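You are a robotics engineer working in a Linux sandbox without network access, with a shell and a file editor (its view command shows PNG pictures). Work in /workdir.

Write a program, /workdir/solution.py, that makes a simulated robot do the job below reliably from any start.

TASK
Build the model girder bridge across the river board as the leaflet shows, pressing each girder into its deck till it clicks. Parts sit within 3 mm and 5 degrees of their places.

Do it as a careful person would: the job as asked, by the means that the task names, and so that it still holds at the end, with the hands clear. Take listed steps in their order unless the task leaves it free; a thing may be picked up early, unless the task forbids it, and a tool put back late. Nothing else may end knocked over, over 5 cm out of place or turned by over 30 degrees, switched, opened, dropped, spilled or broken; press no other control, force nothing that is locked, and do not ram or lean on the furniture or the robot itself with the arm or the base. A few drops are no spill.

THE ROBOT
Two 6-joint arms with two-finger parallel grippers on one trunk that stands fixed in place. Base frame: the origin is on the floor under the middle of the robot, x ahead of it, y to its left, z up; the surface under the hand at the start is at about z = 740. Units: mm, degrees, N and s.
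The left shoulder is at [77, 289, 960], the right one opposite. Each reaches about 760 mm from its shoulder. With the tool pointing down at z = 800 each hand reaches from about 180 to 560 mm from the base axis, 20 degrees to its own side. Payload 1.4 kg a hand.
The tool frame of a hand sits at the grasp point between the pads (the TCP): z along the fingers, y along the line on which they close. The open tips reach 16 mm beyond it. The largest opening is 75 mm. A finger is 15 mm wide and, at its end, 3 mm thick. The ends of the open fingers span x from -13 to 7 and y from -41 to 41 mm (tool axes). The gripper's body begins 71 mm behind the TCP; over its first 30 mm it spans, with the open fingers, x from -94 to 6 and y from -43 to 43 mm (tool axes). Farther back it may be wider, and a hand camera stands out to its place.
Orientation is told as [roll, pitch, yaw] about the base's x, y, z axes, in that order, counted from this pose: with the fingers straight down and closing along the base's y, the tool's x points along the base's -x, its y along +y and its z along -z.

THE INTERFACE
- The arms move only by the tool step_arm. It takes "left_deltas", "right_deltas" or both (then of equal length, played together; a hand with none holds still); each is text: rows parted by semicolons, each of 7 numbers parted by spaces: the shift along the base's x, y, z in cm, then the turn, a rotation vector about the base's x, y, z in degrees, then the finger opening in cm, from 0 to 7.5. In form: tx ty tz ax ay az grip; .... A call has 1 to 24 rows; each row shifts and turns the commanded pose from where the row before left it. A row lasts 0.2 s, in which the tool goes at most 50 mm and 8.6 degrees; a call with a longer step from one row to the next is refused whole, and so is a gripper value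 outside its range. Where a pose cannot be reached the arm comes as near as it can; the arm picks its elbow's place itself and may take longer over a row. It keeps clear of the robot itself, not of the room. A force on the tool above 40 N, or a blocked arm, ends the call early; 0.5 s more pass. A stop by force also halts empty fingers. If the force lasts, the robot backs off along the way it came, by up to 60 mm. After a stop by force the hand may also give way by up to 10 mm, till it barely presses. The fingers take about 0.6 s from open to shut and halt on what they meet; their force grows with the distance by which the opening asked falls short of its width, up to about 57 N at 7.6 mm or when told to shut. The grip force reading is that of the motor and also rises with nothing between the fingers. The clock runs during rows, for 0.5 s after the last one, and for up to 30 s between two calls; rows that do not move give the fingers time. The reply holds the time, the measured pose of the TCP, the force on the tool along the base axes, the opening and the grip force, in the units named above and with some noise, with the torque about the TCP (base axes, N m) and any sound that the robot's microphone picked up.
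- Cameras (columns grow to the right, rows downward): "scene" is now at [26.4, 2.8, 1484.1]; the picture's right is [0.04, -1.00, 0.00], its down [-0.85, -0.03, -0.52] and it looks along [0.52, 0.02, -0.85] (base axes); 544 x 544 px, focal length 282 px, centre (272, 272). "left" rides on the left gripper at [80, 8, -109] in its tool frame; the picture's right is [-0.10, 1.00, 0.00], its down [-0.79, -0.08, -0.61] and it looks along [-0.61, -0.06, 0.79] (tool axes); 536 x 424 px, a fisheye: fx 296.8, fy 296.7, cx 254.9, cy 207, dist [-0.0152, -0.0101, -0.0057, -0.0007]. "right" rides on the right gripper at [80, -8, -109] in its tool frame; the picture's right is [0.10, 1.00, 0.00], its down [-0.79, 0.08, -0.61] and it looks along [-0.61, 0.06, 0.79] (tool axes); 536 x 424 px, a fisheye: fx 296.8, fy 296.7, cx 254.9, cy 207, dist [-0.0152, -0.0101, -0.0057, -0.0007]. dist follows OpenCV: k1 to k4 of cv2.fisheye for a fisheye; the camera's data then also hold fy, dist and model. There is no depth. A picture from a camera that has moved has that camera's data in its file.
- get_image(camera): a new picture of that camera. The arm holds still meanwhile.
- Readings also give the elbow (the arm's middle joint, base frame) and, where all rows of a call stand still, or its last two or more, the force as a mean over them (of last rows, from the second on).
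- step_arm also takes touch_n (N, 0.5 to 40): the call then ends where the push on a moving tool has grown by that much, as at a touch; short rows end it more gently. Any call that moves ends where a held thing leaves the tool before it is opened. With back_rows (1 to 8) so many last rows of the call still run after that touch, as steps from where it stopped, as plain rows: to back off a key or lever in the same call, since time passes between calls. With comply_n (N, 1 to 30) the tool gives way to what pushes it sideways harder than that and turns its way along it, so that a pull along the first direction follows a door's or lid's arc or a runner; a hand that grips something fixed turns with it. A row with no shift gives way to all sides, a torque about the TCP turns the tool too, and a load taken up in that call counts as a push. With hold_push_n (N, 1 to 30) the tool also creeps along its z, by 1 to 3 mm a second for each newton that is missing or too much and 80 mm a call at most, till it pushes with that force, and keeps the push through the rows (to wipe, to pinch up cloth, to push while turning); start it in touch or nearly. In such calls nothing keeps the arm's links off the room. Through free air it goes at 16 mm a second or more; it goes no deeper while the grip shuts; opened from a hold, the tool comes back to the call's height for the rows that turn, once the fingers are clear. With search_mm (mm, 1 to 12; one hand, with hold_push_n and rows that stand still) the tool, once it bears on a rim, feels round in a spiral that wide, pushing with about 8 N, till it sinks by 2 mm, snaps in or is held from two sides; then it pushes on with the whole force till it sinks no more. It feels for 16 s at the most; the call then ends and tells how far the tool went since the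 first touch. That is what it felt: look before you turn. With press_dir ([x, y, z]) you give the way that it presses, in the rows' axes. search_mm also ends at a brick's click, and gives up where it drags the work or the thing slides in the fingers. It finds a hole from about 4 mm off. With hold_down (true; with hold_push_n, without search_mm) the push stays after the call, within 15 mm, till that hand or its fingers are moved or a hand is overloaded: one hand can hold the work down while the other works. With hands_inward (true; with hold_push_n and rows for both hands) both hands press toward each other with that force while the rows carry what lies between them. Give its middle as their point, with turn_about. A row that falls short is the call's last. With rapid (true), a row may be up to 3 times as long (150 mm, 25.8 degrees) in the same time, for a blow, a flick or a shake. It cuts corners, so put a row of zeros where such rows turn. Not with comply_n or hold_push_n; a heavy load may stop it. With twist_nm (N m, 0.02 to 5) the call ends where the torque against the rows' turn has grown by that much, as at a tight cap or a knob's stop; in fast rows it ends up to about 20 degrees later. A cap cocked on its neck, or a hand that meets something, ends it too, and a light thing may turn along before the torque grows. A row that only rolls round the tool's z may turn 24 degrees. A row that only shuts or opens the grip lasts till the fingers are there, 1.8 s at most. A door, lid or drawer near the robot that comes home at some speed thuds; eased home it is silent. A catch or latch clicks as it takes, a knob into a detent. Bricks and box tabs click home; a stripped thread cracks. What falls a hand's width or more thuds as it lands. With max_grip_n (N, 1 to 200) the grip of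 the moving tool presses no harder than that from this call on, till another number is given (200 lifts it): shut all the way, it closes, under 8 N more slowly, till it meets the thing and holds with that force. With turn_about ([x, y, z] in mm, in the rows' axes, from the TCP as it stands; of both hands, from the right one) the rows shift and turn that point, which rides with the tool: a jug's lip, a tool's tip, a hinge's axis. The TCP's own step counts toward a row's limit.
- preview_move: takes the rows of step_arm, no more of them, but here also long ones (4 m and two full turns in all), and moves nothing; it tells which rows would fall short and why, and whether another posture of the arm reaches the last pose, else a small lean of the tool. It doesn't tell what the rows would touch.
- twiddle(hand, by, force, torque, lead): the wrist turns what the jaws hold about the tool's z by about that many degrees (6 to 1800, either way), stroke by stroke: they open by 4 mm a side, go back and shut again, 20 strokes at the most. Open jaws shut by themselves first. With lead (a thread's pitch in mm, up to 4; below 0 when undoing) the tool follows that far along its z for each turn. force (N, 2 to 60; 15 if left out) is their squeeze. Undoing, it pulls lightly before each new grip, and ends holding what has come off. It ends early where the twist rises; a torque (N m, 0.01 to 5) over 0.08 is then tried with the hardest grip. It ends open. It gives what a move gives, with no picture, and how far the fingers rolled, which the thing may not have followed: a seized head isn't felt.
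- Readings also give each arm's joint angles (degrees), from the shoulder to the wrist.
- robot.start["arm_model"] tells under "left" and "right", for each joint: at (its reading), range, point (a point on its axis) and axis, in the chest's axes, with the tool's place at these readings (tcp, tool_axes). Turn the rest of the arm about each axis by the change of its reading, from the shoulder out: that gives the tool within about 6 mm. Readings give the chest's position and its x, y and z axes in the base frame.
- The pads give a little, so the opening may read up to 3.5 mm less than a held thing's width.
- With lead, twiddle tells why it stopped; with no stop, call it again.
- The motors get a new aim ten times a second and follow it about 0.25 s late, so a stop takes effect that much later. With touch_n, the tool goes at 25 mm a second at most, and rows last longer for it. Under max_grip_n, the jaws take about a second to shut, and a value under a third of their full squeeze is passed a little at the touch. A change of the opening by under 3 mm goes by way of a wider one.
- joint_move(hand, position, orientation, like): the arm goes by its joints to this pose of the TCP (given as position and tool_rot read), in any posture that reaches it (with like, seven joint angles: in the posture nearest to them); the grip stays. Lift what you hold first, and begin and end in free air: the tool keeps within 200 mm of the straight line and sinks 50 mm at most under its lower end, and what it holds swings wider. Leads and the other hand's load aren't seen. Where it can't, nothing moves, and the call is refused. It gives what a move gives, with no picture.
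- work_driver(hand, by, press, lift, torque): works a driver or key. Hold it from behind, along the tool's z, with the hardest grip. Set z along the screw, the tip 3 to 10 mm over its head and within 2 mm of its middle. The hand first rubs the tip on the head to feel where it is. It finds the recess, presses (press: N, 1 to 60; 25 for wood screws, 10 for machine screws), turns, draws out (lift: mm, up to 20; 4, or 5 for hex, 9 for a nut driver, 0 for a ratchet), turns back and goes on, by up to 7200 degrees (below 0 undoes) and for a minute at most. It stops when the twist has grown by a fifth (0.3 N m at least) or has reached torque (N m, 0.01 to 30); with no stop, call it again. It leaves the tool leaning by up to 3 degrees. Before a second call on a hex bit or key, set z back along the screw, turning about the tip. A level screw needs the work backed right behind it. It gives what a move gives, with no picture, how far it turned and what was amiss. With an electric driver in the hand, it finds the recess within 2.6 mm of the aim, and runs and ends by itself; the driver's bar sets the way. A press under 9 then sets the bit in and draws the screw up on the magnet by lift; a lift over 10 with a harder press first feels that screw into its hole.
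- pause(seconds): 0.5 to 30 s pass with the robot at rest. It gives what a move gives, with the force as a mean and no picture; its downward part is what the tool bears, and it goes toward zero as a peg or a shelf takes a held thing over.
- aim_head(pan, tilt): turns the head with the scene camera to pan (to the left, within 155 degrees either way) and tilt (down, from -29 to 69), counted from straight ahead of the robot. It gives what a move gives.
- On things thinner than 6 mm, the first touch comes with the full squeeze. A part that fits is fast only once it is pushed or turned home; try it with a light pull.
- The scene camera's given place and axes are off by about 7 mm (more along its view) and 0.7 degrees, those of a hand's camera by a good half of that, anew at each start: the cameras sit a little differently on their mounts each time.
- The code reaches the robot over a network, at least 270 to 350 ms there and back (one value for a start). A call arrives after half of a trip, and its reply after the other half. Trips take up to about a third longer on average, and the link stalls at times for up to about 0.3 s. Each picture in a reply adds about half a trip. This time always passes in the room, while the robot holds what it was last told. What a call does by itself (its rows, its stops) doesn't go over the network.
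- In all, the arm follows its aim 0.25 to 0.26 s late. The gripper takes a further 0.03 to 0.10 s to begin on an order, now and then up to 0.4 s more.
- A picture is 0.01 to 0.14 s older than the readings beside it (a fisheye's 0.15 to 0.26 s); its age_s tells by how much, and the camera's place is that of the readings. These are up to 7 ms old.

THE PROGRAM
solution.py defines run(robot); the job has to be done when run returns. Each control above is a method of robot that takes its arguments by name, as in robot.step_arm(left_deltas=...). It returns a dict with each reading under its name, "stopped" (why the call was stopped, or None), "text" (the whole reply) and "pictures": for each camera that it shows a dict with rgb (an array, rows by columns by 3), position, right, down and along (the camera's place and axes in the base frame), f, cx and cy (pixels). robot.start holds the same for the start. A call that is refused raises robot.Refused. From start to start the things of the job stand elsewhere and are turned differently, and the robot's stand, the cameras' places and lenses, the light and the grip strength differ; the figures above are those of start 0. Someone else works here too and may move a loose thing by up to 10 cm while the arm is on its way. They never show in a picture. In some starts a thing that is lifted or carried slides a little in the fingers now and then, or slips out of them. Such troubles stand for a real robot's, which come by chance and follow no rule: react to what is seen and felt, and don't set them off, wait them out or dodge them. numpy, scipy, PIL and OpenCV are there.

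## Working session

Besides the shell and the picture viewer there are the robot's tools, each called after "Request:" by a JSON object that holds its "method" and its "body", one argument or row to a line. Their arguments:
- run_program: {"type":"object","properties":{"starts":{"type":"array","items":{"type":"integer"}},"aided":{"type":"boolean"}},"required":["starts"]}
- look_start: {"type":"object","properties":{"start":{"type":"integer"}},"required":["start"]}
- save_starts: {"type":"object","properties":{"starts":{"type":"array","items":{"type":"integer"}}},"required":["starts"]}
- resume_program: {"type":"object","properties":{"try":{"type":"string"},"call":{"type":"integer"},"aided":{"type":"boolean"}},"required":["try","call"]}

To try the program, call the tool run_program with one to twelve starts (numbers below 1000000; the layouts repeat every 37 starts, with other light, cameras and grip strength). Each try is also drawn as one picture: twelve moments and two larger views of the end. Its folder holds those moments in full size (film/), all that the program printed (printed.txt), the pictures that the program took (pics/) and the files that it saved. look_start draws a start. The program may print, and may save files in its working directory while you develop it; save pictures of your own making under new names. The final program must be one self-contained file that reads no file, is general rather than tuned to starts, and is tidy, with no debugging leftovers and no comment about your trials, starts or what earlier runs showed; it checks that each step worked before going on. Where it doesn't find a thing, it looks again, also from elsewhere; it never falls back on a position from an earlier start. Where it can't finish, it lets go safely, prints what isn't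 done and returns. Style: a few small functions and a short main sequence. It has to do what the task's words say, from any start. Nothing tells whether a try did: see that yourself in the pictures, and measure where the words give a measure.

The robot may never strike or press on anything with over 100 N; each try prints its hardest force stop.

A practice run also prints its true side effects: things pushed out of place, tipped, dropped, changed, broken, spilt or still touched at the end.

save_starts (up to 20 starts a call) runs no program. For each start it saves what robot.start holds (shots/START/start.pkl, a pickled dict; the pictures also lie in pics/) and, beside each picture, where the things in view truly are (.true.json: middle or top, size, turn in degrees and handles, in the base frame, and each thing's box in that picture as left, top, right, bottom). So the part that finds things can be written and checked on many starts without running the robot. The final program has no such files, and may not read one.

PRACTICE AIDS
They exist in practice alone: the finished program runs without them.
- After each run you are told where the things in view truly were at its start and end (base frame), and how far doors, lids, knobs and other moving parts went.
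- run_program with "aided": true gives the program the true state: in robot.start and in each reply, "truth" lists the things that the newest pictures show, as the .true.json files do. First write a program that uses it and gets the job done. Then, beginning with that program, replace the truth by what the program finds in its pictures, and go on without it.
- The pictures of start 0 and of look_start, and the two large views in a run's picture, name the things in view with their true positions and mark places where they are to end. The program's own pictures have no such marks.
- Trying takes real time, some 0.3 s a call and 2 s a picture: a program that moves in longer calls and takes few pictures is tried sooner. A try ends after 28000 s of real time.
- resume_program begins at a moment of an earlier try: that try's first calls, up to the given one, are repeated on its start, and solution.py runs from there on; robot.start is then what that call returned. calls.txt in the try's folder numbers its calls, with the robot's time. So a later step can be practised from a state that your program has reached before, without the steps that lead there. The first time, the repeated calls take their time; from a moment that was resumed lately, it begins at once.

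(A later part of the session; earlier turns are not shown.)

```bash
cd /workdir; cat src/00*.py src/10_geometry.py src/20_shapes.py src/30_pictures.py 2>/dev/null
```

```text
"""Builds the model girder bridge.

One filter holds the places of all parts and the errors of both arms and all cameras; every picture refines it by
matching the edges of the parts' known shapes. Lengths are in mm, angles in degrees. The frame of a part has x across
the bridge, y along it and z up from the middle of its foot.
"""
import itertools
from functools import lru_cache

import cv2
import numpy as np
from numpy.linalg import inv, norm
from scipy.linalg import block_diag
from scipy.ndimage import gaussian_filter1d
from scipy.spatial import ConvexHull
from scipy.spatial.transform import Rotation

TABLE = 740.
SIGNS = (-1, 1)
DOWN = np.diag([-1., 1, -1])
RANDOM = np.random.default_rng(0)


class Trouble(Exception):
    """A step did not work."""


# ---------------------------------------------------------------- geometry

def spin(axes, angles):
    return Rotation.from_euler(axes, angles, degrees=True).as_matrix()


def pose(shift=(0, 0, 0), turn=np.eye(3)):
    """A pose as a 4 x 4 matrix, or a stack of them."""
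    result = np.zeros(np.broadcast_shapes(np.shape(shift)[:-1], turn.shape[:-2]) + (4, 4))
    result[..., :3, :3], result[..., :3, 3], result[..., 3, 3] = turn, shift, 1
    return result


def flat(x, y, z, yaw=0):
    return pose((x, y, z), spin('z', yaw))


def raised(place, height):
    return pose((0, 0, height)) @ place


def carry(place, points):
    return np.asarray(points, float) @ place[:3, :3].T + place[:3, 3]


def unit(vectors):
    return vectors / (norm(vectors, axis=-1, keepdims=True) + 1e-12)


def yaw_of(place):
    return np.degrees(np.arctan2(place[1, 0], place[0, 0]))


def twist(change):
    return pose(change[:3], Rotation.from_rotvec(change[3:], degrees=True).as_matrix())


def gap(start, end):
    """The shift and the rotation vector, in the outer axes, that lead from one pose to the other."""
    turn = Rotation.from_matrix(end[:3, :3] @ start[:3, :3].T).as_rotvec(degrees=True)
    return np.r_[end[:3, 3] - start[:3, 3], turn]


def backed(tool, way):
    return tool @ pose((0, 0, -way))


def grid(*values):
    return np.array(list(itertools.product(*values)), float)


def adjoint(place):
    """Turns a small motion in a frame's own axes into one about the outer origin."""
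    turn = place[:3, :3]
    return np.block([[turn, np.radians(np.cross(place[:3, 3], turn.T)).T], [np.zeros((3, 3)), turn]])


# ---------------------------------------------------------------- shapes

# Per material, measured against the table top: log red/green, log blue/green, log brightness and log texture,
# first their means and then their spreads.
MATERIALS = {
    'other': (0, 0, -.3, -3.5, .4, .4, .9, 1.2),
    'table': (0, 0, -.05, -5.5, .02, .03, .3, .6),
    'wood': (.15, -.23, -.03, -5.3, .045, .08, .3, .8),
    'grass': (-.17, -.56, -.48, -4, .04, .08, .3, .5),
    'water': (-.26, .07, -.55, -5.1, .06, .06, .35, .6),
    'sand': (.09, -.13, -.08, -4.5, .04, .07, .3, .5),
    'timber': (.21, -.31, -.5, -3.7, .08, .12, .4, .7),
    'stone': (.13, -.21, -.32, -3.5, .035, .06, .35, .55),
    'grey': (.02, .02, -.21, -4.6, .025, .035, .25, .9),
    'track': (.09, -.06, -.75, -2.1, .06, .08, .4, .5),
    'brass': (.12, -.12, -.35, -2.1, .05, .08, .4, .4),
    'hole': (.1, -.05, -1, -2.3, .25, .15, .6, .7),
    'red': (.92, -.21, -.7, -3.3, .18, .11, .4, .9),
    'black': (.03, .03, -1.1, -3.8, .12, .12, .45, .8),
}
PAINT = {name: number for number, name in enumerate(MATERIALS)}
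COLOURS = np.array(list(MATERIALS.values()), np.float32)


class Solid:
    """A convex piece of a body."""

    def __init__(self, corners, side, top=None):
        self.corners = corners = np.array(corners, float)
        hull = ConvexHull(corners)
        self.planes = hull.equations[np.unique(hull.equations.round(4) + 0., axis=0, return_index=True)[1]]
        touch = np.abs(corners @ self.planes[:, :3].T + self.planes[:, 3]) < 1e-3
        self.edges = [corners[[i, j]] for i, j in itertools.combinations(hull.vertices, 2)
                      if (touch[i] & touch[j]).sum() > 1]
        self.paint = np.where(self.planes[:, 2] > .99, PAINT[top or side], PAINT[side])
        self.triangles = corners[hull.simplices]
        self.low, self.high = corners.min(0), corners.max(0)
        self.middle, self.radius = (self.low + self.high) / 2, norm(self.high - self.low) / 2


def prism(outline, low, high, *paints):
    return Solid([(x, y, z) for x, y in outline for z in (low, high)], *paints)


def block(x, y, width, length, low, high, *paints):
    return prism([(x + i * width / 2, y + j * length / 2) for i in SIGNS for j in SIGNS], low, high, *paints)


def bar(start, end, width):
    side = unit(np.subtract(end, start)) @ [[0, 1], [-1, 0]] * width / 2
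    return [start + side, start - side, end + side, end - side]


def ring(x, y, radius):
    return [(x + radius * np.cos(a), y + radius * np.sin(a)) for a in np.radians(np.arange(0, 360, 45))]


def peg(x, y, z, height=9):
    levels = (3, 0), (3, height - 3), (1.6, height)
    return Solid([(*point, z + rise) for radius, rise in levels for point in ring(x, y, radius)], 'timber')


def masonry(length, width, height):
    return [block(0, 0, length - 1.4, width - 2, 0, height - 3, 'stone'), block(0, 0, length, width, height - 3, height, 'grey')]


def river_shape():
    def strip(xs, sign, inner, outer, paint):
        shore = [(x, sign * y - 5.2 * np.sin(x / 20.2) * (y < 230)) for x in xs for y in (inner, outer)]
        return prism(shore, 19.99, 20.01, paint)

    cuts = np.linspace(-75, 75, 11)
    bands = (140.2, 152.5, 'sand'), (152.5, 230, 'grass')
    return ([block(0, 0, 150, 460, 1.4, 20, 'timber', 'water')]
            + [strip(xs, sign, *band) for xs in zip(cuts, cuts[1:]) for sign in SIGNS for band in bands]
            + [peg(22 * i, 182.6 * j, 20, 10) for i in SIGNS for j in (-1, 0, 1)])


def abutment_shape():
    return masonry(76, 40, 56) + [block(0, 11.5, 74.2, 15, 56, 66, 'stone'), peg(0, -6.5, 56)]


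def footing_shape():
    points = [prism([(37.3 * i, 20), (37.3 * i, -20), (58 * i, 0)], 0, 17, 'stone') for i in SIGNS]
    return masonry(76, 42, 20) + points + [peg(22 * i, 0, 20) for i in SIGNS]


def pier_shape():
    return masonry(68, 34, 36) + [peg(0, 8.7 * i, 36) for i in SIGNS]


def deck_shape():
    return ([block(0, 0, 58, 183, 0, 10, 'grey'), block(0, 0, 30.2, 178, 10, 12, 'track')]
            + [block(23.5 * i, 55 * j, 5.8, 14.8, 9.99, 10.01, 'hole') for i in SIGNS for j in SIGNS]
            + [block(8.7 * i, 0, 1.4, 182, 12, 15, 'brass') for i in SIGNS])


def girder_shape():
    def strut(foot, head):
        return Solid([(x, y, z) for y, z in bar((foot, 10.8), (head, 67.4), 4.4) for x in (-2, 2)], 'red')

    struts = (78.3, 52.5), (26, 51.7), (26.3, .3)
    return ([block(0, 0, 5, 170, 8, 14, 'red'), block(0, 0, 5, 107.4, 62, 73, 'red')]
            + [block(0, 55 * i, 5, 14, 0, 8, 'red') for i in SIGNS]
            + [block(0, 42 * i, 2.7, 2.7, 73, 80, 'red') for i in SIGNS]
            + [strut(foot * i, head * i) for foot, head in struts for i in SIGNS])


def bracing_shape():
    return ([block(23.65 * i, 0, 10.7, 100, 0, 8, 'red') for i in SIGNS]
            + [prism(ring(23.6 * i, 42 * j, 2.3), 7.99, 8.01, 'hole') for i in SIGNS for j in SIGNS]
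            + [block(0, y, 36.6, 5.8, 1, 7, 'red') for y in (-47.1, 0, 47.1)]
            + [prism(bar((-18.3 * i, 1.8 * j), (18.3 * i, 45.5 * j), 3), 4, 5.5, 'red') for i in SIGNS for j in SIGNS])


def rack_shape():
    rails = [block(x + 5 * i, 0, 3, 80, 6, 20.5, 'wood') for x in (-75, -25, 25, 75) for i in SIGNS]
    return [block(0, 0, 199, 189, 0, 6, 'wood')] + rails


@lru_cache
def hand_shape(opening):
    """A hand in the tool frame. Fingers are told by cross sections: z, x of the back, y of the inner and outer face."""
    sections = ((16, -5.1, 0, 1.1), (10, -12.1, 0, 2.6), (-12, -29.2, .4, 6.5), (-25, -40.4, 1.1, 11.9),
                (-50, -52, 2.2, 22.2), (-70, -52, 2.6, 23))

    def corners(sign, z, back, inner, outer):
        outline = (6.5, inner), (6.5, outer), (back, inner), ((back + 6.5) / 2, .75 * outer + .25 * inner)
        return [(x, sign * (opening / 2 + y), z) for x, y in outline]

    return ([Solid(corners(sign, *a) + corners(sign, *b), 'black')
             for a, b in zip(sections, sections[1:]) for sign in SIGNS]
            + [block(x, 0, 36, 94, -105, -68, 'black') for x in (-80, -44, -8)]
            + [block(-44, 0, 80, 94, -200, -105, 'black'), block(82, 0, 40, 54, -137, -95, 'black')])


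def link_shapes():
    """The forearm and the wrist, roughly, in the frames of their joints."""
    cube = grid(SIGNS, SIGNS, SIGNS) * 40
    return [Solid(np.vstack([cube, cube + (245, 0, 60)]), 'other')], [block(35, 0, 140, 70, -40, 80, 'black')]


def edge_points(solids, spacing):
    """Points along all edges, and the step from each to the next."""
    points, steps = [], []
    for start, end in (edge for solid in solids for edge in solid.edges):
        count = int(norm(end - start) / spacing + .3)
        points += [start + (end - start) * (i + .5) / count for i in range(count)]
        steps += [(end - start) / max(count, 1)] * count
    return np.array(points), np.array(steps)


def face_points(solids, count=400):
    """Random points on the outer faces: place, normal times area, and material."""
    corners = np.concatenate([solid.triangles for solid in solids])
    areas = np.cross(corners[:, 1] - corners[:, 0], corners[:, 2] - corners[:, 0]) / 2
    owners = np.repeat(solids, [len(solid.triangles) for solid in solids])
    chosen = RANDOM.choice(len(corners), count, p=norm(areas, axis=1) / norm(areas, axis=1).sum())
    points = (RANDOM.dirichlet((1, 1, 1), count)[:, None] @ corners[chosen])[:, 0]
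    faces = [(solid.planes @ np.r_[point, 1]).argmax() for solid, point in zip(owners[chosen], points)]
    normals = np.array([solid.planes[face, :3] for solid, face in zip(owners[chosen], faces)])
    paint = np.array([solid.paint[face] for solid, face in zip(owners[chosen], faces)])
    outside = np.c_[points + .005 * normals, np.ones(count)].T
    free = np.min([(solid.planes @ outside).max(0) for solid in solids], 0) > 0
    return points[free], normals[free] * norm(areas, axis=1).sum() / count, paint[free]


def distance(points, solids):
    """How far points lie outside the solids, up to 30 mm."""
    result = np.full(points.shape[:-1], 30.)
    low, high = np.min([solid.low for solid in solids], 0), np.max([solid.high for solid in solids], 0)
    near = ((points > low - 30) & (points < high + 30)).all(-1)
    if near.any():
        points = np.c_[points[near], np.ones(near.sum())].T
        result[near] = np.min([(solid.planes @ points).max(0) for solid in solids if solid.high[2] - solid.low[2] > .1], 0)
    return np.minimum(result, 30)


def hand_skin():
    """Points all over the shut hand, and how each moves as the hand opens."""
    fingers, rest = hand_shape(0)[:10], hand_shape(0)[10:]
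    finger = np.vstack([edge_points(fingers[1::2], 12)[0]] + [solid.corners for solid in fingers[1::2]])
    finger = np.unique(finger, axis=0)
    rest = np.unique(np.vstack([edge_points(rest, 22)[0]] + [solid.corners for solid in rest]), axis=0)
    jaws = np.repeat([.5, -.5, 0], [len(finger), len(finger), len(rest)])
    return np.vstack([finger, finger * (1, -1, 1), rest]), np.outer(jaws, (0, 1, 0))


HAND_SKIN, HAND_JAWS = hand_skin()


def cast(eye, rays, bodies):
    """Where rays first meet the bodies: distance, material and the face's normal."""
    depth, paint, normal = np.full(len(rays), 1e9), np.zeros(len(rays), int), np.zeros((len(rays), 3))
    for body in bodies:
        place = body.pose()
        origin, ways = carry(inv(place), eye), rays @ place[:3, :3]
        for solid in body.solids:
            toward = solid.middle - origin
            outside = toward @ toward - solid.radius ** 2
            near = np.flatnonzero(ways @ toward > (np.sqrt(outside) if outside > 0 else -1e9))
            if len(near):
                rate = ways[near] @ solid.planes[:, :3].T + 1e-12
                reach = -(solid.planes @ np.r_[origin, 1]) / rate
                entries = np.where(rate < 0, reach, -1e9)
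                entry, face = entries.max(1), entries.argmax(1)
                hit = (entry > 0) & (entry < np.where(rate > 0, reach, 1e9).min(1)) & (entry < depth[near])
                near, face = near[hit], face[hit]
                depth[near], paint[near] = entry[hit], solid.paint[face]
                normal[near] = solid.planes[face, :3] @ place[:3, :3].T
    return depth, paint, normal


# ---------------------------------------------------------------- pictures

def camera_pose(picture):
    axes = np.array([picture['right'], picture['down'], picture['along']]).T
    return pose(picture['position'], Rotation.from_matrix(axes).as_matrix())


def sample(image, pixels):
    pixels = pixels.astype(np.float32)
    return cv2.remap(image, pixels[..., 0], pixels[..., 1], cv2.INTER_LINEAR, borderMode=cv2.BORDER_REPLICATE)


def likeness(colours, paint):
    """From 0 to 1: how well colours suit a material."""
    model = COLOURS[paint]
    return (1 + (((colours[..., :3] - model[..., :3]) / model[..., 4:7]) ** 2).sum(-1) / 6) ** -2.5


class View:
    """A picture with its lens, the place of its camera and its colours as measured against the table top."""

    def __init__(self, picture, camera, covers=()):
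        self.lens, self.camera, self.place = picture, camera, camera.pose()
        self.centre = np.array([picture['cx'], picture['cy']])
        self.focal = np.array([picture['f'], picture.get('fy', picture['f'])])
        self.bend = [*picture['dist'][::-1], 1] if 'dist' in picture else None
        self.rgb = cv2.GaussianBlur(picture['rgb'].astype(np.float32), (0, 0), .6)
        self.hidden = self.blind_spots(covers)
        logs, bright = np.log(self.rgb + 3), np.log(self.rgb.mean(2) + 3)
        grain = cv2.GaussianBlur(np.abs(bright - cv2.medianBlur(bright, 5)), (0, 0), 2.5)
        self.colours = np.dstack([logs[..., 0] - logs[..., 1], logs[..., 2] - logs[..., 1], bright, np.log(grain + 1e-3)])
        camera.tint = self.table_tint() if camera.tint is None else camera.tint
        self.colours -= np.float32([*camera.tint, np.percentile(bright[~self.hidden], 70), 0])

    def cover(self, mask, corners):
        """Marks the pixels of a convex shape whose corners are given in the camera's axes."""
        if corners[:, 2].min() > 0:
            cv2.fillConvexPoly(mask, cv2.convexHull(self.pixels(corners).round().astype(np.int32)), 1)

    def blind_spots(self, covers):
        """The pixels outside the lens's circle or behind the given solids of the camera's own hand."""
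        hidden = np.zeros(self.rgb.shape[:2], np.uint8)
        hidden[[0, -1]] = hidden[:, [0, -1]] = 1
        hidden[cv2.blur(self.rgb.max(2), (3, 3)) < 6] = 1
        for solid in covers:
            self.cover(hidden, carry(inv(self.camera.local), solid.corners))
        if self.bend:
            hidden[int(self.pixels(carry(inv(self.camera.local), (6.5, 0, -52)))[1]):] = 1
        return cv2.dilate(hidden, np.ones((7, 7), np.uint8)) > 0

    def table_tint(self):
        """The commonest colour where the picture shows the table top."""
        rows, columns = np.nonzero(~self.hidden & (self.colours[..., 2] > 4.2) & (self.colours[..., 2] < 5.5))
        x, y, _ = self.ground(np.c_[columns, rows], TABLE).T
        tints = cv2.blur(self.colours, (3, 3))[rows, columns, :2][(x > 330) & (x < 750) & (np.abs(y) < 650)]
        counts, reds, blues = np.histogram2d(*tints.T, bins=80, range=[(-.2, .3), (-.35, .2)])
        red, blue = np.unravel_index(cv2.GaussianBlur(counts, (0, 0), 2).argmax(), counts.shape)
        return np.median(tints[norm(tints - (reds[red], blues[blue]), axis=1) < .04], axis=0)

    def pixels(self, points):
        """Projects points given in the camera's axes."""
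        radius = np.hypot(points[..., :1], points[..., 1:2]) + 1e-9
        if self.bend:
            angle = np.arctan2(radius, points[..., 2:])
            scale = angle * np.polyval(self.bend, np.minimum(angle, 1.3) ** 2) / radius
        else:
            scale = 1 / np.maximum(points[..., 2:], 1e-3)
        return self.centre + self.focal * scale * points[..., :2]

    def project(self, points):
        return self.pixels(carry(inv(self.place), points))

    def rays(self, pixels):
        offset = (pixels - self.centre) / self.focal
        angle = radius = norm(offset, axis=-1, keepdims=True) + 1e-9
        for _ in range(8):
            angle = radius / np.polyval(self.bend, np.minimum(angle, 1.3) ** 2) if self.bend else np.arctan(radius)
        return np.concatenate([offset * np.sin(angle) / radius, np.cos(angle)], -1) @ self.place[:3, :3].T

    def ground(self, pixels, height):
        rays = self.rays(pixels)
        return self.place[:3, 3] + rays * (height - self.place[2, 3]) / np.minimum(rays[:, 2:], -1e-3)

    def index(self, pixels):
        column, row = np.moveaxis(np.clip(pixels + .5, 0, np.array(self.hidden.shape[::-1]) - 1).astype(int), -1, 0)
        return row, column

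    def odds(self, bodies):
        """Per pixel and material: the odds of that material against any. The bodies' own pixels tell nothing."""
        deviation = (((self.colours[:, :, None] - COLOURS[:, :4]) / COLOURS[:, 4:]) ** 2).sum(-1)
        density = (1 + deviation / 6) ** -5 / COLOURS[:, 4:].prod(-1)
        blank = self.hidden.astype(np.uint8)
        for body in [body for body in bodies if body.parent is not self.camera.parent]:
            for solid in body.solids:
                self.cover(blank, carry(inv(self.place) @ body.pose(), solid.corners))
        return np.where(blank[..., None], .6, density / density.mean(-1, keepdims=True)).astype(np.float32)

    def outline(self, body, bodies):
        """The visible points of a body where two materials meet, with their normals in the picture and the materials."""
        place = body.pose()
        points = carry(place, body.points)
        pixels = self.project(points)
        along = self.project(points + .1 * body.steps @ place[:3, :3].T) - pixels
        thinned = np.arange(len(points)) * .618 % 1 < norm(along, axis=1) * 10 / 3
        keep = thinned & ~self.hidden[self.index(pixels)]
        points, pixels, normals = points[keep], pixels[keep], unit(along[keep]) @ [[0, 1], [-1, 0]]
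        eye = self.place[:3, 3]
        depth, paint, _ = cast(eye, self.rays(np.vstack([pixels - .03 * normals, pixels + .03 * normals])), bodies)
        paint = paint.reshape(2, -1).T
        keep = (np.abs(depth.reshape(2, -1).min(0) - norm(points - eye, axis=1)) < .6) & (paint[:, 0] != paint[:, 1])
        return points[keep], normals[keep], paint[keep]

    def edges(self, points, normals, paint, reach):
        """Along each normal, in half pixels: where edges lie, and how well each suits the expected materials."""
        offsets = np.arange(-reach - 3, reach + 3.1, .5)
        lines = self.project(points)[:, None] + offsets[:, None] * normals[:, None]
        aside = (normals @ [[0, 1.5], [-1.5, 0]])[:, None]
        left, middle, right = (sample(self.rgb, lines + i * aside) for i in (-1, 0, 1))
        mean = (left + middle + right) / 3
        across, along = (np.sqrt(g.mean(-1) ** 2 + 3 * ((g - g.mean(-1, keepdims=True)) ** 2).sum(-1))
                         for g in (np.gradient(mean, .5, axis=1), (right - left) / 3))
        before, after = np.roll(across, 1, 1), np.roll(across, -1, 1)
        peak = (across > before) & (across >= after) & ~self.hidden[self.index(lines)]
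        offsets = offsets + peak * .25 * (after - before) / np.maximum(2 * across - before - after, 1e-6)
        sharp = across ** 2 / (across ** 2 + 2 * along ** 2 + (.02 * (mean.mean(-1) + 12)) ** 2)
        colours = (sample(self.colours, lines + .7 * aside) + sample(self.colours, lines - .7 * aside)) / 2
        suits = [np.where(side > 0, likeness(colours, side), 1) for side in (paint[:, :1], paint[:, 1:])]
        proper, swapped = (np.prod([np.maximum(np.roll(suit, 3 * i, 1), np.roll(suit, 5 * i, 1))
                                    for suit, i in zip(suits, order)], axis=0) for order in ((1, -1), (-1, 1)))
        return offsets[:, 6:-6], (peak * sharp * proper / np.sqrt(proper + swapped + 1e-9))[:, 6:-6]
```

```bash
cd /workdir; cat src/40_filter.py src/50_arms.py
```

```text
# ---------------------------------------------------------------- the filter

class Frame:
    """A pose that rides on a parent frame and is known to within some spread."""

    def __init__(self, world, parent, local, spread):
        self.world, self.parent, self.local = world, parent, local
        self.slot = np.arange(len(spread)) + len(world.cov)
        world.cov = block_diag(world.cov, np.diag(np.square(spread)))
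        world.frames.append(self)

    def pose(self):
        return self.parent.pose() @ self.local if self.parent else self.local

    def motions(self):
        """How the frame moves with each of its own unknowns."""
        return adjoint(self.pose())

    def jacobian(self):
        result = self.parent.jacobian() if self.parent else np.zeros((6, len(self.world.cov)))
        result[:, self.slot] += self.motions()
        return result

    def correct(self, change):
        self.local = self.local @ twist(change)

    def loosen(self, spread):
        self.world.cov[self.slot, self.slot] += np.square(spread)

    def attach(self, parent, spread, local=None):
        """Puts the frame on another parent: where it is, or at the given place."""
        if local is None:
            local = inv(parent.pose()) @ self.pose() if parent else self.pose()
        self.parent, self.local = parent, local
        self.world.cov[self.slot] = self.world.cov[:, self.slot] = 0
        self.loosen(spread)


class Camera(Frame):
    tint = None


class Body(Frame):
    """A thing with a shape. It counts in pictures and in plans once it is known."""

    def __init__(self, world, name, solids, parent=None):
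        super().__init__(world, parent, np.eye(4), np.zeros(6))
        self.name, self.solids, self.known = name, solids, parent is not None
        self.points, self.steps = edge_points(solids, 2.5)


def rough_fit(slopes, strength, reach, prior):
    """A random search, from coarse to fine, for the change that brings most outline points onto edges."""
    some = RANDOM.permutation(len(slopes))[:300]
    _, gains, ways = np.linalg.svd(slopes[some], full_matrices=False)
    ways, gains = ways[:9], gains[:9] / np.sqrt(len(some))
    slopes, prior = slopes[some] @ ways.T, ways @ prior
    mean, cov = np.zeros(len(ways)), np.diag(np.minimum(1, reach / 3 / (gains + 1e-9)) ** 2)
    for blur in np.geomspace(max(reach / 5, 1.2), 1.2, 6):
        tries = np.vstack([mean, RANDOM.multivariate_normal(mean, cov, 1200, method='cholesky')])
        reward = np.log(.15 + 5 * blur * gaussian_filter1d(strength[some], 2 * blur, axis=1, mode='constant'))
        at = np.clip(2 * (tries @ slopes.T + reach) + .5, 0, strength.shape[1] - 1).astype(int)
        score = .3 * reward[np.arange(len(some)), at].sum(1) - .5 * ((tries - prior) ** 2).sum(1)
        best = tries[np.argsort(-score)[:40]]
        mean, cov = best[:10].mean(0), 1.2 * np.cov(best.T) + .05 * cov
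    return mean @ ways


def fine_fit(slopes, offsets, strength, reach, prior, change, fuzz):
    """Draws each outline point to the edges near it. Gives the change, its covariance and each point's support."""
    for window in np.geomspace(min(reach / 2, 3), max(reach / 8, .6), 6):
        pull = strength * np.exp(-.5 * ((offsets - (slopes @ change)[:, None]) / window) ** 2)
        total = pull.sum(1) + 1e-12
        support = total / (total + .15)
        weighted = slopes.T * support / (4 * window ** 2 + fuzz ** 2)
        cov = inv(np.eye(len(prior)) + weighted @ slopes)
        change = cov @ (prior + weighted @ ((pull * offsets).sum(1) / total))
    return change, cov, support


class World:
    """All frames, and the joint covariance of their errors."""

    def __init__(self):
        self.frames, self.cov = [], np.zeros((0, 0))

    def bodies(self):
        return [frame for frame in self.frames if isinstance(frame, Body) and frame.known]

    def state(self):
        return self.cov.copy(), [(frame.parent, frame.local) for frame in self.frames]

    def restore(self, state):
        self.cov = state[0].copy()
        for frame, (parent, local) in zip(self.frames, state[1]):
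            frame.parent, frame.local = parent, local

    def linearise(self, view, bodies):
        """The outline points of the bodies, and how they move across their edges with each unknown."""
        view.place, own, rows = view.camera.pose(), view.camera.jacobian(), []
        scene = list(dict.fromkeys(self.bodies() + bodies))
        for body in bodies:
            points, normals, paint = view.outline(body, scene)
            pixels = view.project(points)
            slope = np.stack([((view.project(points + step) - pixels) * normals).sum(1) * 10 for step in .1 * np.eye(3)], 1)
            slopes = np.hstack([slope, np.radians(np.cross(points, slope))]) @ (body.jacobian() - own)
            rows.append((points, normals, paint, slopes, .25 * norm(slope, axis=1)))
        return [np.concatenate(column) for column in zip(*rows)]

    def match(self, view, bodies, least=.4):
        """Refines the filter by the bodies' edges in a view, if a large enough share of them fits.

        Gives the number of fitting points beyond that share.
        """
        before = self.state()
        values, vectors = np.linalg.eigh(self.cov)
        root = (vectors * np.sqrt(np.abs(values)))[:, values > 1e-7]
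        prior, reach = np.zeros(root.shape[1]), None
        for _ in range(5):
            points, normals, paint, slopes, fuzz = self.linearise(view, bodies)
            if len(points) < 15:
                self.support = np.zeros(15)
                break
            slopes = slopes @ root
            reach = reach or int(np.clip(2.5 * np.percentile(norm(slopes, axis=1), 80), 4, 60))
            offsets, strength = view.edges(points, normals, paint, reach)
            change = rough_fit(slopes, strength, reach, prior) if reach > 5 else np.zeros(len(prior))
            change, cov, self.support = fine_fit(slopes, offsets, strength, reach, prior, change, fuzz)
            for frame in self.frames:
                frame.correct(root[frame.slot] @ change)
            prior, self.cov = prior - change, root @ cov @ root.T
            if reach == 2:
                break
            reach = max(2, (reach + 2) // 3)
        merit = (self.support - least).sum()
        if merit <= 0:
            self.restore(before)
        view.place = view.camera.pose()
        return merit
# ---------------------------------------------------------------- the arms

AXES = 'zyyyzx'
LINKS = (0, 0, 0), (20, 0, 0), (0, 0, 264), (245, 0, 60), (74, 0, 0), (0, 0, 0)
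FLANGE = pose((166.3, 0, -44), spin('y', 90))
LIMITS = np.array([(-140, -80, -70, -86, -86, -116), (140, 110, 83, 86, 86, 116)])
STIFFNESS = np.array([5, 7, 7, .26, .27, .2]) * 1000
WOBBLE = np.array([.15, .2, .2, .35, .35, .35])


@lru_cache(64)
def chain(*joints):
    """The frames of the joints and of the tool, counted from the arm's foot."""
    frames = [np.eye(4)]
    for axis, link, angle in zip(AXES, LINKS, joints):
        frames.append(frames[-1] @ pose(link, spin(axis, angle)))
    return frames[1:] + [frames[-1] @ FLANGE]


def solve(tools):
    """The joint angles for tool poses counted from the arm's foot. Out of reach, the elbow is straight."""
    row_x, row_y, row_z, _ = np.moveaxis(tools @ inv(FLANGE), (-2, -1), (0, 1))
    pan = np.arctan2(row_y[3], row_x[3])
    ahead, aside = np.cos(pan) * row_x + np.sin(pan) * row_y, np.cos(pan) * row_y - np.sin(pan) * row_x
    pitch = np.arctan2(-row_z[0], ahead[0])
    out, up = ahead[3] - 20 - 74 * np.cos(pitch), row_z[3] + 74 * np.sin(pitch)
    upper, fore = 264, np.hypot(245, 60)
    bend = np.arccos(np.clip((out ** 2 + up ** 2 - upper ** 2 - fore ** 2) / (2 * upper * fore), -1, 1))
    shoulder = np.arctan2(out, up) - np.arctan2(fore * np.sin(bend), upper + fore * np.cos(bend))
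    elbow = bend - np.arctan2(245, 60)
    wrist = pitch - shoulder - elbow, np.arcsin(np.clip(aside[0], -1, 1)), np.arctan2(-aside[2], aside[1])
    return np.degrees(np.stack([pan, shoulder, elbow, *wrist], -1))


def stride(start, end, pace):
    """How many rows it takes from one pose to the other, at so many mm a row."""
    return (norm(gap(start, end).reshape(2, 3), axis=1) / (pace, 7.6)).max()


def clearance(points, bodies):
    """How far each set of points keeps from the table and from the bodies, up to 30 mm."""
    result = np.minimum(points[..., 2] - TABLE, 30)
    for body in bodies:
        result = np.minimum(result, distance(carry(inv(body.pose()), points), body.solids))
    return result.min(-1)


def hand_points(tools, opening):
    """Points all over the hand, for each of the tool poses."""
    return (HAND_SKIN + HAND_JAWS * np.reshape(opening, (-1, 1, 1))) @ tools[:, :3, :3].mT + tools[:, None, :3, 3]


class Arm(Frame):
    """The true pose of a hand: the joint readings plus the errors of the arm's mount and of its joints."""

    def __init__(self, world, robot, name, side):
        self.robot, self.name, self.side = robot, name, side
        self.foot = pose((60, 300 * side, 960))
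        mount = Frame(world, None, self.foot, (4, 4, 4, 1.2, 1.2, 1.2))
        super().__init__(world, mount, np.zeros(18), np.r_[[2] * 6, WOBBLE, [.6] * 6])
        self.hand = Body(world, 'hand', hand_shape(75), self)
        self.links = [Body(world, 'link', solids, self) for solids in link_shapes()]
        self.joints = self.held = self.other = None
        self.read(robot.start)
        self.rest, self.opening = self.joints, 75
        self.bracket = inv(self.foot @ chain(*self.joints)[-1]) @ camera_pose(robot.start['pictures'][name])
        self.camera = Camera(world, self, self.bracket, (3, 3, 4, .4, .4, .4))

    @staticmethod
    def blend(joints):
        """How the unknowns add up to each joint's error: a fixed part, a wandering one and one that goes with the roll."""
        roll = np.radians(joints[5])
        return np.hstack([np.eye(6), np.eye(6), np.kron([np.sin(roll), np.cos(roll)], np.eye(6)[:, 3:])])

    def frames(self):
        return self.parent.pose() @ chain(*self.joints + self.blend(self.joints) @ self.local)

    def pose(self):
        return self.frames()[-1]

    def screws(self):
        return np.array([adjoint(frame)[:, 3 + 'xyz'.index(axis)] for frame, axis in zip(self.frames(), AXES)]).T

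    def motions(self):
        return self.screws() @ self.blend(self.joints)

    def correct(self, change):
        self.local = self.local + change

    def note(self, reading):
        """Takes in a read tool pose. The farther the joints have gone, the less of their wandering is known."""
        joints = solve(inv(self.foot) @ reading)
        if self.joints is not None:
            travel = np.abs(joints - self.joints)
            kept, slot, cov = np.exp(-(travel + travel.mean()) / 20), self.slot[6:12], self.world.cov
            self.local = self.local * np.r_[np.ones(6), kept, np.ones(6)]
            cov[slot] *= kept[:, None]
            cov[:, slot] *= kept
            cov[slot, slot] += (1 - kept ** 2) * WOBBLE ** 2
        self.joints = joints

    def read(self, reply):
        self.note(pose(reply[self.name + '_position'], spin('xyz', reply[self.name + '_tool_rot']) @ DOWN))
        self.width, self.force = reply[self.name + '_grip_width'], np.array(reply[self.name + '_ft_force'])
        self.hand.solids, frames = hand_shape(round(self.width)), chain(*self.joints)
        for link, frame in zip(self.links, frames[2:]):
            link.local = inv(frames[-1]) @ frame

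    def joints_for(self, tools):
        """The joint readings at which the tool truly has these poses."""
        joints = solve(inv(self.parent.pose()) @ tools)
        roll = np.radians(joints[..., 5:])
        fixed, wandering, sine, cosine = np.split(self.local, (6, 12, 15))
        return joints - fixed - wandering - np.sin(roll) * np.r_[0, 0, 0, sine] - np.cos(roll) * np.r_[0, 0, 0, cosine]

    def margin(self, tools):
        joints = self.joints_for(tools)
        return np.minimum(joints - LIMITS[0], LIMITS[1] - joints).min(-1)

    def play(self, way, **options):
        """Sends the command along a list of joint angles."""
        tools = [chain(*self.rest)[-1]]
        for start, end in zip([self.rest, *way], [*way, way[-1]]):
            count = int(stride(tools[-1], chain(*end)[-1], 45)) + 1
            tools += [chain(*joints)[-1] for joints in np.linspace(start, end, count + 1)[1:]]
        rows = [' '.join(f'{value:.4f}' for value in np.r_[gap(a, b), self.opening] / (10, 10, 10, 1, 1, 1, 10))
                for a, b in zip(tools, tools[1:])]
        self.rest = way[-1]
        for first in range(0, len(rows), 24):
            reply = self.robot.step_arm(**{self.name + '_deltas': ';'.join(rows[first:first + 24])}, **options)
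            self.world.read(reply)
            if reply['stopped']:
                self.rest = self.joints
                raise Trouble(f'the {self.name} arm was {reply["stopped"]}')

    def way(self, goal, count, arch=0):
        """Joint angles that ease from the present command to the goal, with the shoulder raised on the way."""
        phase = np.pi * np.arange(1, count + 1)[:, None] / count
        return self.rest + (goal - self.rest) * (1 - np.cos(phase)) / 2 - arch * np.sin(phase) * np.eye(6)[1]

    def go(self, goal, arch=0, pace=40):
        goal = np.clip(goal, *LIMITS)
        tools = [chain(*joints)[-1] for joints in self.way(goal, 20, arch)]
        self.play(self.way(goal, int(21 * max(stride(a, b, pace) for a, b in zip(tools, tools[1:]))) + 1, arch))

    def reach(self, tool):
        """A short move that allows for the lag that the arm now has behind its command."""
        self.go(self.joints_for(tool) + self.rest - self.joints, pace=20)

    def relax(self):
        """Takes the command back to where the arm is, so that it presses no more."""
        self.go(self.joints, pace=20)

    def move(self, tool, within=2):
        """A short move through free air, repeated against sag and friction till the fingertips are there."""
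        for _ in range(5):
            self.reach(tool)
            self.rest = self.joints
            miss = gap(self.pose(), tool)
            if norm(miss[:3]) + .7 * norm(miss[3:]) < within:
                break

    def slide(self, tool):
        """A straight move through free air."""
        start, change = self.pose(), gap(self.pose(), tool)
        count = int(norm(change[:3]) / 12) + 1
        tools = [pose(start[:3, 3] + change[:3] * share, twist(change * share)[:3, :3] @ start[:3, :3])
                 for share in np.arange(1, count + 1) / count]
        self.play(np.clip(self.joints_for(np.array(tools)) + self.rest - self.joints, *LIMITS))
        self.rest = self.joints

    def obstacles(self):
        return self.world.obstacles() + [body for body in self.world.bodies() if body.parent is self.other]

    def swing(self, tool):
        """A long move, in an arch high enough to clear everything."""
        goal = self.joints_for(tool)
        others = self.obstacles()
        load = carry(self.held.local, self.held.points[::3]) if self.held else np.zeros((1, 3))
        lowest = min(norm(gap(self.pose(), tool)[:3]) / 40, 8)

        def room(arch):
            errors = self.blend(goal) @ self.local
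            tools = self.parent.pose() @ np.array([chain(*joints + errors)[-1] for joints in self.way(goal, 24, arch)])
            points = np.hstack([hand_points(tools, max(self.width, self.opening)), [carry(each, load) for each in tools]])
            rooms, share = clearance(points, others), np.linspace(0, 1, 24)
            return min((rooms - np.minimum(22, np.minimum(rooms[0] + 100 * share, rooms[-1] + 100 - 100 * share))).min(), -2)

        self.go(goal, max(lowest + np.array([0, 5, 10, 17, 25]), key=room))
        self.rest = self.joints

    def grip(self, opening, force=200):
        self.opening = min(opening, 75)
        self.play([self.rest] * 4, max_grip_n=force)

    def grips(self, part, grasp):
        width = part.kind.widths[grasp]
        return max(width - 5, 1) < self.width < width + 3

    def holds(self):
        return bool(self.held) and self.grips(self.held, self.held.grasp)

    def strain(self, point, force):
        """How far the joints give way under a force that the hand exerts at a point."""
        screws = self.screws()
        return (np.degrees(screws[:3].T) + np.cross(screws[3:].T, point)) @ force / STIFFNESS
```

```bash
cd /workdir; cat src/60_site.py src/65_seeing.py src/70_plan.py
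```

```text
# ---------------------------------------------------------------- the parts and how they can be held

PAD = np.array([-2, 0, 8])
ACROSS, ALONG, UPRIGHT = spin('z', 90), np.eye(3), spin('x', 90)
STANDING = [np.eye(4)]
MASONRY = 'abutment', 'footing', 'pier'


def on_sides(axis, rise):
    return [pose((0, 0, rise), spin(axis, 90 * sign)) for sign in SIGNS]


def peg_pinches(x, y, z):
    return [((x, y, z + 12.5), spin('z', yaw), 6, 6) for yaw in range(0, 180, 30)]


def pinches(closing, width, cost, xs, ys, zs):
    """Places for the pads: the point between them, the turn that takes y to their line, the width and a cost."""
    return [(point, closing, width, cost + norm(point[:2]) / 30) for point in grid(xs, ys, zs)]


class Kind:
    """A sort of part: its shape, how it can lie, how deep it goes onto its seat and all the ways to hold it."""

    def __init__(self, name, solids, rests, depth, firm, loose=(), turns=(0, 180)):
        self.name, self.solids, self.rests, self.depth, self.turns = name, solids, rests, depth, turns
        self.squeeze = 200 if name == 'girder' else 22
        self.level = TABLE + {'deck': 10, 'bracing': 10, 'river board': 0, 'rack': 0}.get(name, 3)
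        angles = grid(range(0, 360, 10), (0, 180))
        every = [*firm, *loose]
        tools = np.vstack([pose(point, closing @ spin('yz', angles)) @ pose(-PAD) for point, closing, *_ in every])
        widths, costs = np.repeat([pinch[2:] for pinch in every], len(angles), axis=0).T
        openings = np.minimum(widths + 14, 75)
        skin = hand_points(tools, openings)
        free = distance(skin, solids).min(1) > .7
        self.grasps, self.widths, self.openings, self.costs = tools[free], widths[free], openings[free], costs[free]
        self.firm = np.flatnonzero(free) < len(firm) * len(angles)
        skin = np.hstack([skin[free], hand_points(backed(self.grasps, 50), self.openings)])
        reaches = (skin @ unit(np.delete(grid(*[(-1, 0, 1)] * 3), 13, 0)).T).max(1)
        self.clash = np.where((reaches[:, None] + reaches[:, ::-1]).min(-1) > -8, np.inf, 0)


def kit():
    """The kinds of things, by name."""
    kinds = [
        Kind('river board', river_shape(), STANDING, 0, peg_pinches(-22, 0, 20)),
        Kind('rack', rack_shape(), STANDING, 0, pinches(ACROSS, 13, 0, [-75], [0], [20]), turns=[0]),
        Kind('abutment', abutment_shape(), STANDING + on_sides('x', 20), 10,
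             pinches(ALONG, 40, 0, (-22, 0, 22), [0], [42]),
             pinches(UPRIGHT, 56, 1, (-24, 24), [-10], [28]) + pinches(UPRIGHT, 66, 1, (-24, 24), [13], [33])
             + peg_pinches(0, -6.5, 56), turns=[0]),
        Kind('footing', footing_shape(), STANDING, 10, pinches(ALONG, 42, 0, (-20, 0, 20), [0], [15]),
             peg_pinches(-22, 0, 20) + peg_pinches(22, 0, 20)),
        Kind('pier', pier_shape(), STANDING + on_sides('x', 17), 9, pinches(ALONG, 34, 0, (-18, 0, 18), [0], [25]),
             pinches(UPRIGHT, 36, 1, (-22, 22), [0], [18]) + peg_pinches(0, -8.7, 36) + peg_pinches(0, 8.7, 36)),
        Kind('deck', deck_shape(), STANDING, 9, pinches(ACROSS, 58, 0, [0], (-55, -15, 15, 55), [12.5])),
        Kind('girder', girder_shape(), STANDING + on_sides('y', 2.5), 8,
             pinches(ACROSS, 5, 0, [0], (-47, -24, 0, 24, 47), [67]) + pinches(UPRIGHT, 11, 8, [0], (-26, 26), [67.5]),
             pinches(ACROSS, 4.4, 2, [0], (-62, 62), [47]) + pinches(UPRIGHT, 65, 1, (-9.5, 9.5), (-20, 20), [40.5])),
        Kind('bracing', bracing_shape(), STANDING, 8, pinches(ACROSS, 58, 0, [0], (-25, 0, 25), [11]))]
    return {kind.name: kind for kind in kinds}


class Part(Body):
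    def __init__(self, world, kind):
        super().__init__(world, kind.name, kind.solids)
        self.kind, self.grasp, self.seated = kind, None, False

    def group(self):
        """The part with all that rides on it."""
        return [self] + [body for body in self.world.bodies() if body.parent is self]


class Site(World):
    """The robot and the kit on the table."""

    def __init__(self, robot):
        super().__init__()
        self.robot = robot
        self.arms = [Arm(self, robot, 'right', -1), Arm(self, robot, 'left', 1)]
        self.arms[1].other, self.arms[0].other = self.arms
        self.clicks = 0
        self.head = Camera(self, Frame(self, None, np.eye(4), np.zeros(6)), np.eye(4), (5, 5, 8, .5, .5, .5))
        counts = {'abutment': 2, 'deck': 2, 'girder': 4, 'bracing': 2}
        self.parts = {name: [Part(self, kind) for _ in range(counts.get(name, 1))] for name, kind in kit().items()}
        (self.river,), (self.rack,) = self.parts['river board'], self.parts['rack']
        self.stand = Body(self, 'stand', [block(0, 0, 344, 880, 790, 890, 'black')]
                          + [block(60, 300 * side, 130, 130, 890, 990, 'black') for side in SIGNS])
        self.leaflet = Body(self, 'leaflet', [block(220, 0, 200, 460, 0, 300, 'other')])
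        self.leaflet.local, self.home, self.part = flat(700, 0, TABLE), None, None

    def read(self, reply):
        self.clicks += 'snap' in reply['text'] or 'click' in reply['text']
        for arm in self.arms:
            arm.read(reply)

    def arm_at(self, y):
        return self.arms[int(y > 0)]

    def obstacles(self, part=None):
        resting = [body for body in self.bodies()
                   if not isinstance(body.parent, Arm) and not (part and part in (body, body.parent))]
        return resting + [self.stand, self.leaflet]
# ---------------------------------------------------------------- looking and finding

SIGHT = np.array([-.36, 0, .93])


def look(arm):
    picture = arm.robot.get_image(camera=arm.name)['pictures'][arm.name]
    arm.camera.loosen((.03, .03, .03, .01, .01, .01))
    return View(picture, arm.camera, arm.hand.solids[:10])


def effort(arm, tools):
    """The cost of hand poses that can also be left upward and backward. It grows toward the joints' limits."""
    margin = np.min([arm.margin(each) for each in (tools, raised(tools, 30), backed(tools, 50))], 0)
    return np.where(margin > 0, 8 * np.exp(-np.abs(margin) / 7), np.inf)


def parked(arm):
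    return norm(arm.pose()[:3, 3] - (270, 440 * arm.side, 975)) < 30


def park(arm):
    if not parked(arm):
        arm.swing(flat(270, 440 * arm.side, 975, 35 * arm.side) @ pose(turn=DOWN))


def make_way(arm):
    if not arm.other.held:
        park(arm.other)


def obscurity(arm, tools, part):
    """From 0 to 2 for each hand pose: how edge-on its camera sees a part, plus how much of it the other arm hides."""
    points = carry(part.pose(), part.points[::len(part.points) // 24])
    sights = (tools @ arm.bracket)[:, None, :3, 3] - points
    lines = points[:, None] + sights[:, :, None] * np.linspace(.1, .8, 12)[:, None]
    hidden = clearance(lines, [arm.other.hand, *arm.other.links]) < 0
    return 1 - np.abs(unit(sights) @ part.pose()[:3, 0]).mean(1) + hidden.mean(1)


def gaze(arm, point, way, lean=0, turn=0, held=None):
    """Turns a hand's camera on a point from some way off, with about the wished lean and turn."""
    make_way(arm)
    heading = np.degrees(np.arctan2(*(point - arm.foot[:3, 3])[1::-1]))
    leans, turns, ways = grid(range(-30, 60, 10), range(-90, 91, 15), way * np.array([1, 1.2, 1.5])).T
    tools = pose(point, spin('yz', np.c_[-leans, heading + turns]) @ DOWN) @ pose(-arm.bracket[:3, 3] - np.outer(ways, SIGHT))
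    cost = effort(arm, tools) + np.abs(leans - lean) / 10 + np.abs(turns - turn) / 20 + 10 * ways / way
    cost += 30 - clearance(hand_points(tools, 75), arm.obstacles()) + np.maximum(860 - tools[:, 2, 3], 0)
    if held:
        cost += 15 * obscurity(arm, tools, held)
    if cost.min() == np.inf:
        raise Trouble('a place is out of sight')
    arm.opening = 75
    arm.swing(tools[cost.argmin()])
    return arm


def guesses(site, view, part, middle, radius, rests):
    """The likeliest places of a part near a point, by the colours that its faces would cover."""
    shapes = [(inv(part.pose()) @ body.pose(), body.solids) for body in part.group()]
    faces = [(carry(local, points), normals @ local[:3, :3].T, paint)
             for local, solids in shapes for points, normals, paint in [face_points(solids, 400 // len(shapes))]]
    points, normals, paint = map(np.concatenate, zip(*faces))
    odds = view.odds([body for body in site.bodies() if body not in part.group() + [site.river]])

    def places(tries):
        return pose(np.c_[tries[:, :2], np.zeros(len(tries))], spin('z', tries[:, 2:3])) @ rests[tries[:, 3].astype(int)]

    def best(tries, count, blur):
        evidence = np.log(.1 + cv2.GaussianBlur(odds, (0, 0), blur))
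        seen = (inv(view.place) @ places(tries)).astype(np.float32)
        spots = points.astype(np.float32) @ seen[:, :3, :3].mT + seen[:, None, :3, 3]
        facing = -(normals.astype(np.float32) @ seen[:, :3, :3].mT * spots).sum(-1) / norm(spots, axis=-1) ** 3
        score = (np.maximum(facing, 0) * evidence[(*view.index(view.pixels(spots)), paint)]).sum(1)
        tries, kept = tries[np.argsort(-score)], []
        while len(tries) and len(kept) < count:
            kept.append(tries[0])
            tries = tries[(np.abs(tries - tries[0]) > (15, 15, 25, .5)).any(1)]
        return np.array(kept)

    offsets = np.linspace(-radius, radius, int(radius / 8) + 2)
    tries = grid(middle[0] + offsets, middle[1] + offsets, range(-80, 360 // len(part.kind.turns) - 80, 20), range(len(rests)))
    for count, spread in (40, 6), (20, 3), (12, 1.5):
        tries = best(tries, count, spread / 2)
        tries = np.vstack([tries] + [tries + RANDOM.normal(size=tries.shape) * (spread, spread, spread, 0) for _ in range(40)])
    return places(best(tries, 6, .7))


def choose(site, view, part, options, least):
    """Fits a part to a view from each of the options (place, spread, trust) and keeps the best fit, if there is one."""
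    before, best, state = site.state(), 0, site.state()
    for place, spread, trust in options:
        if place is None:
            part.loosen(spread)
        else:
            part.attach(None, spread, place)
        merit = site.match(view, part.group(), least)
        merit -= (1 - trust) * (merit + 20)
        if merit > best and (place is None or clearance(carry(part.pose(), part.points), site.obstacles(part)) > -8):
            best, state = merit, site.state()
        site.restore(before)
    site.restore(state)
    return bool(best > 0)


def stays(part):
    """The options that a part is where it was, or has slid on its support or between the pads."""
    normal = np.abs(part.local[1 if isinstance(part.parent, Arm) else 2, :3])
    spread = np.r_[1.1 - normal, .1 + normal]
    return [(None, .1 * spread, 1), (None, 2 * spread, .9)] + [(None, 7 * spread, .8)] * (not part.seated)


def see(site, view, part):
    """Brings the place of a part up to date. Tells whether it is about where it was thought to be."""
    return choose(site, view, part, stays(part), .3 if part.parent or part in (site.river, site.rack) else .4)


def find(site, view, part, middle, radius):
    """Looks for a part all over a region of a view. Tells whether it was found."""
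    board = part in (site.river, site.rack)
    by_water = not board and norm(site.river.pose()[:2, 3] - middle[:2]) < 240
    heights = (part.kind.level, TABLE + 20) if by_water else (part.kind.level,)
    rests = np.array([raised(rest, height) for rest in part.kind.rests for height in heights])
    spread = (4, 4, .5, .1, .1, 2) if board else [4] * 6
    options = [(place, spread, .8) for place in guesses(site, view, part, middle, radius, rests)]
    return choose(site, view, part, options + stays(part) * part.known, .42)


def middle_of(part):
    return carry(part.pose(), part.points.mean(0))


def gaze_at(site, part):
    middle = middle_of(part)
    view = look(gaze(site.arm_at(middle[1]), middle, 150 + np.ptp(part.points[:, 1]) / 2, 15))
    see(site, view, site.river)
    return view


def search(site, parts):
    """Looks for the unknown ones among the parts, ever farther from where they should be, and each find again from near."""
    missing = [part for part in parts if not part.known]
    spots = grid(range(260, 660, 95), range(-540, 620, 105))
    spots = missing and spots[np.argsort(norm(spots - middle_of(missing[0])[:2], axis=1))[:24]].tolist()
    for spot in spots:
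        view = look(gaze(site.arm_at(spot[1]), np.r_[spot, TABLE + 10], 320))
        see(site, view, site.river)
        for part in missing:
            part.known = find(site, view, part, np.array(spot), 170)
        for part in [part for part in missing if part.known]:
            view, part.known = gaze_at(site, part), False
            part.known = find(site, view, part, middle_of(part), 90)
        missing = [part for part in missing if not part.known]
        if not missing:
            return
    if missing:
        raise Trouble(f'the {missing[0].name} was not found')
# ---------------------------------------------------------------- planning

def hold_costs(site, part, places):
    """The cost of holding a part, for each arm, each of the places and each grasp."""
    tools = places[:, None] @ part.kind.grasps
    costs = np.array([effort(arm, tools) for arm in site.arms])
    costs += np.maximum(45 - tools[..., 2, :3] @ site.arms[0].bracket[:3, 3], 0) / 8
    able = costs.min(0) < np.inf
    openings = np.broadcast_to(part.kind.openings, able.shape)[able]
    for way in 0, 40:
        room = clearance(hand_points(backed(tools[able], way), openings), site.obstacles(part))
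        costs[:, able] += np.where(room > 0, 5 * np.exp(-np.abs(room) / 4), np.inf)
    return costs


def meeting_costs(site, part, places):
    """The same for a handover, where each wrist should keep to its own side."""
    wrists = backed(places[:, None] @ part.kind.grasps, 170)[..., 1, 3]
    return hold_costs(site, part, places) + [np.maximum(90 - arm.side * wrists, 0) / 8 for arm in site.arms]


class Route:
    """The best ways to bring a part to its seat: straight, by a rest on the water, or from hand to hand.

    For each arm and grasp, `options` has the cost of the remaining way by each stop, and `onward` the least of them.
    """

    def __init__(self, site, part, base, seat):
        kind, river = part.kind, site.river.pose()
        seats = np.array([seat @ flat(0, 0, 0, turn) for turn in kind.turns])
        rests = np.array([flat(-20, y, 20, yaw) for y, yaw in grid((-90, 90), range(0, 360, 30))])[:24 * (kind.name in MASONRY)]
        turns = grid((0, -90, 90), range(0, 360, 30))
        meetings = pose((max(river[0, 3] - 150, 340), 0, 890), spin('yz', turns)) @ pose(-part.points.mean(0))
        self.stops = [(what, place) for what, places in (('seat', seats), ('rest', rests), ('meeting', meetings)) for place in places]
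        seat = hold_costs(site, part, base.pose() @ seats) + np.where(kind.firm, 0, np.inf)
        rest = hold_costs(site, part, river @ rests)
        meeting = meeting_costs(site, part, meetings) + np.abs(turns[:, :1]) / 30
        self.onward = seat.min(1) + kind.costs
        for _ in range(2):
            retake = (rest + self.onward[:, None]).min((0, 2))[:, None]
            takeover = [[(kind.clash[:, cost < np.inf] + cost[cost < np.inf]).min(1, initial=np.inf) for cost in costs]
                        for costs in (meeting + self.onward[:, None])[::-1]]
            self.options = np.hstack([seat, rest + retake + 10, meeting + takeover + 12])
            self.onward = self.options.min(1) + kind.costs
```

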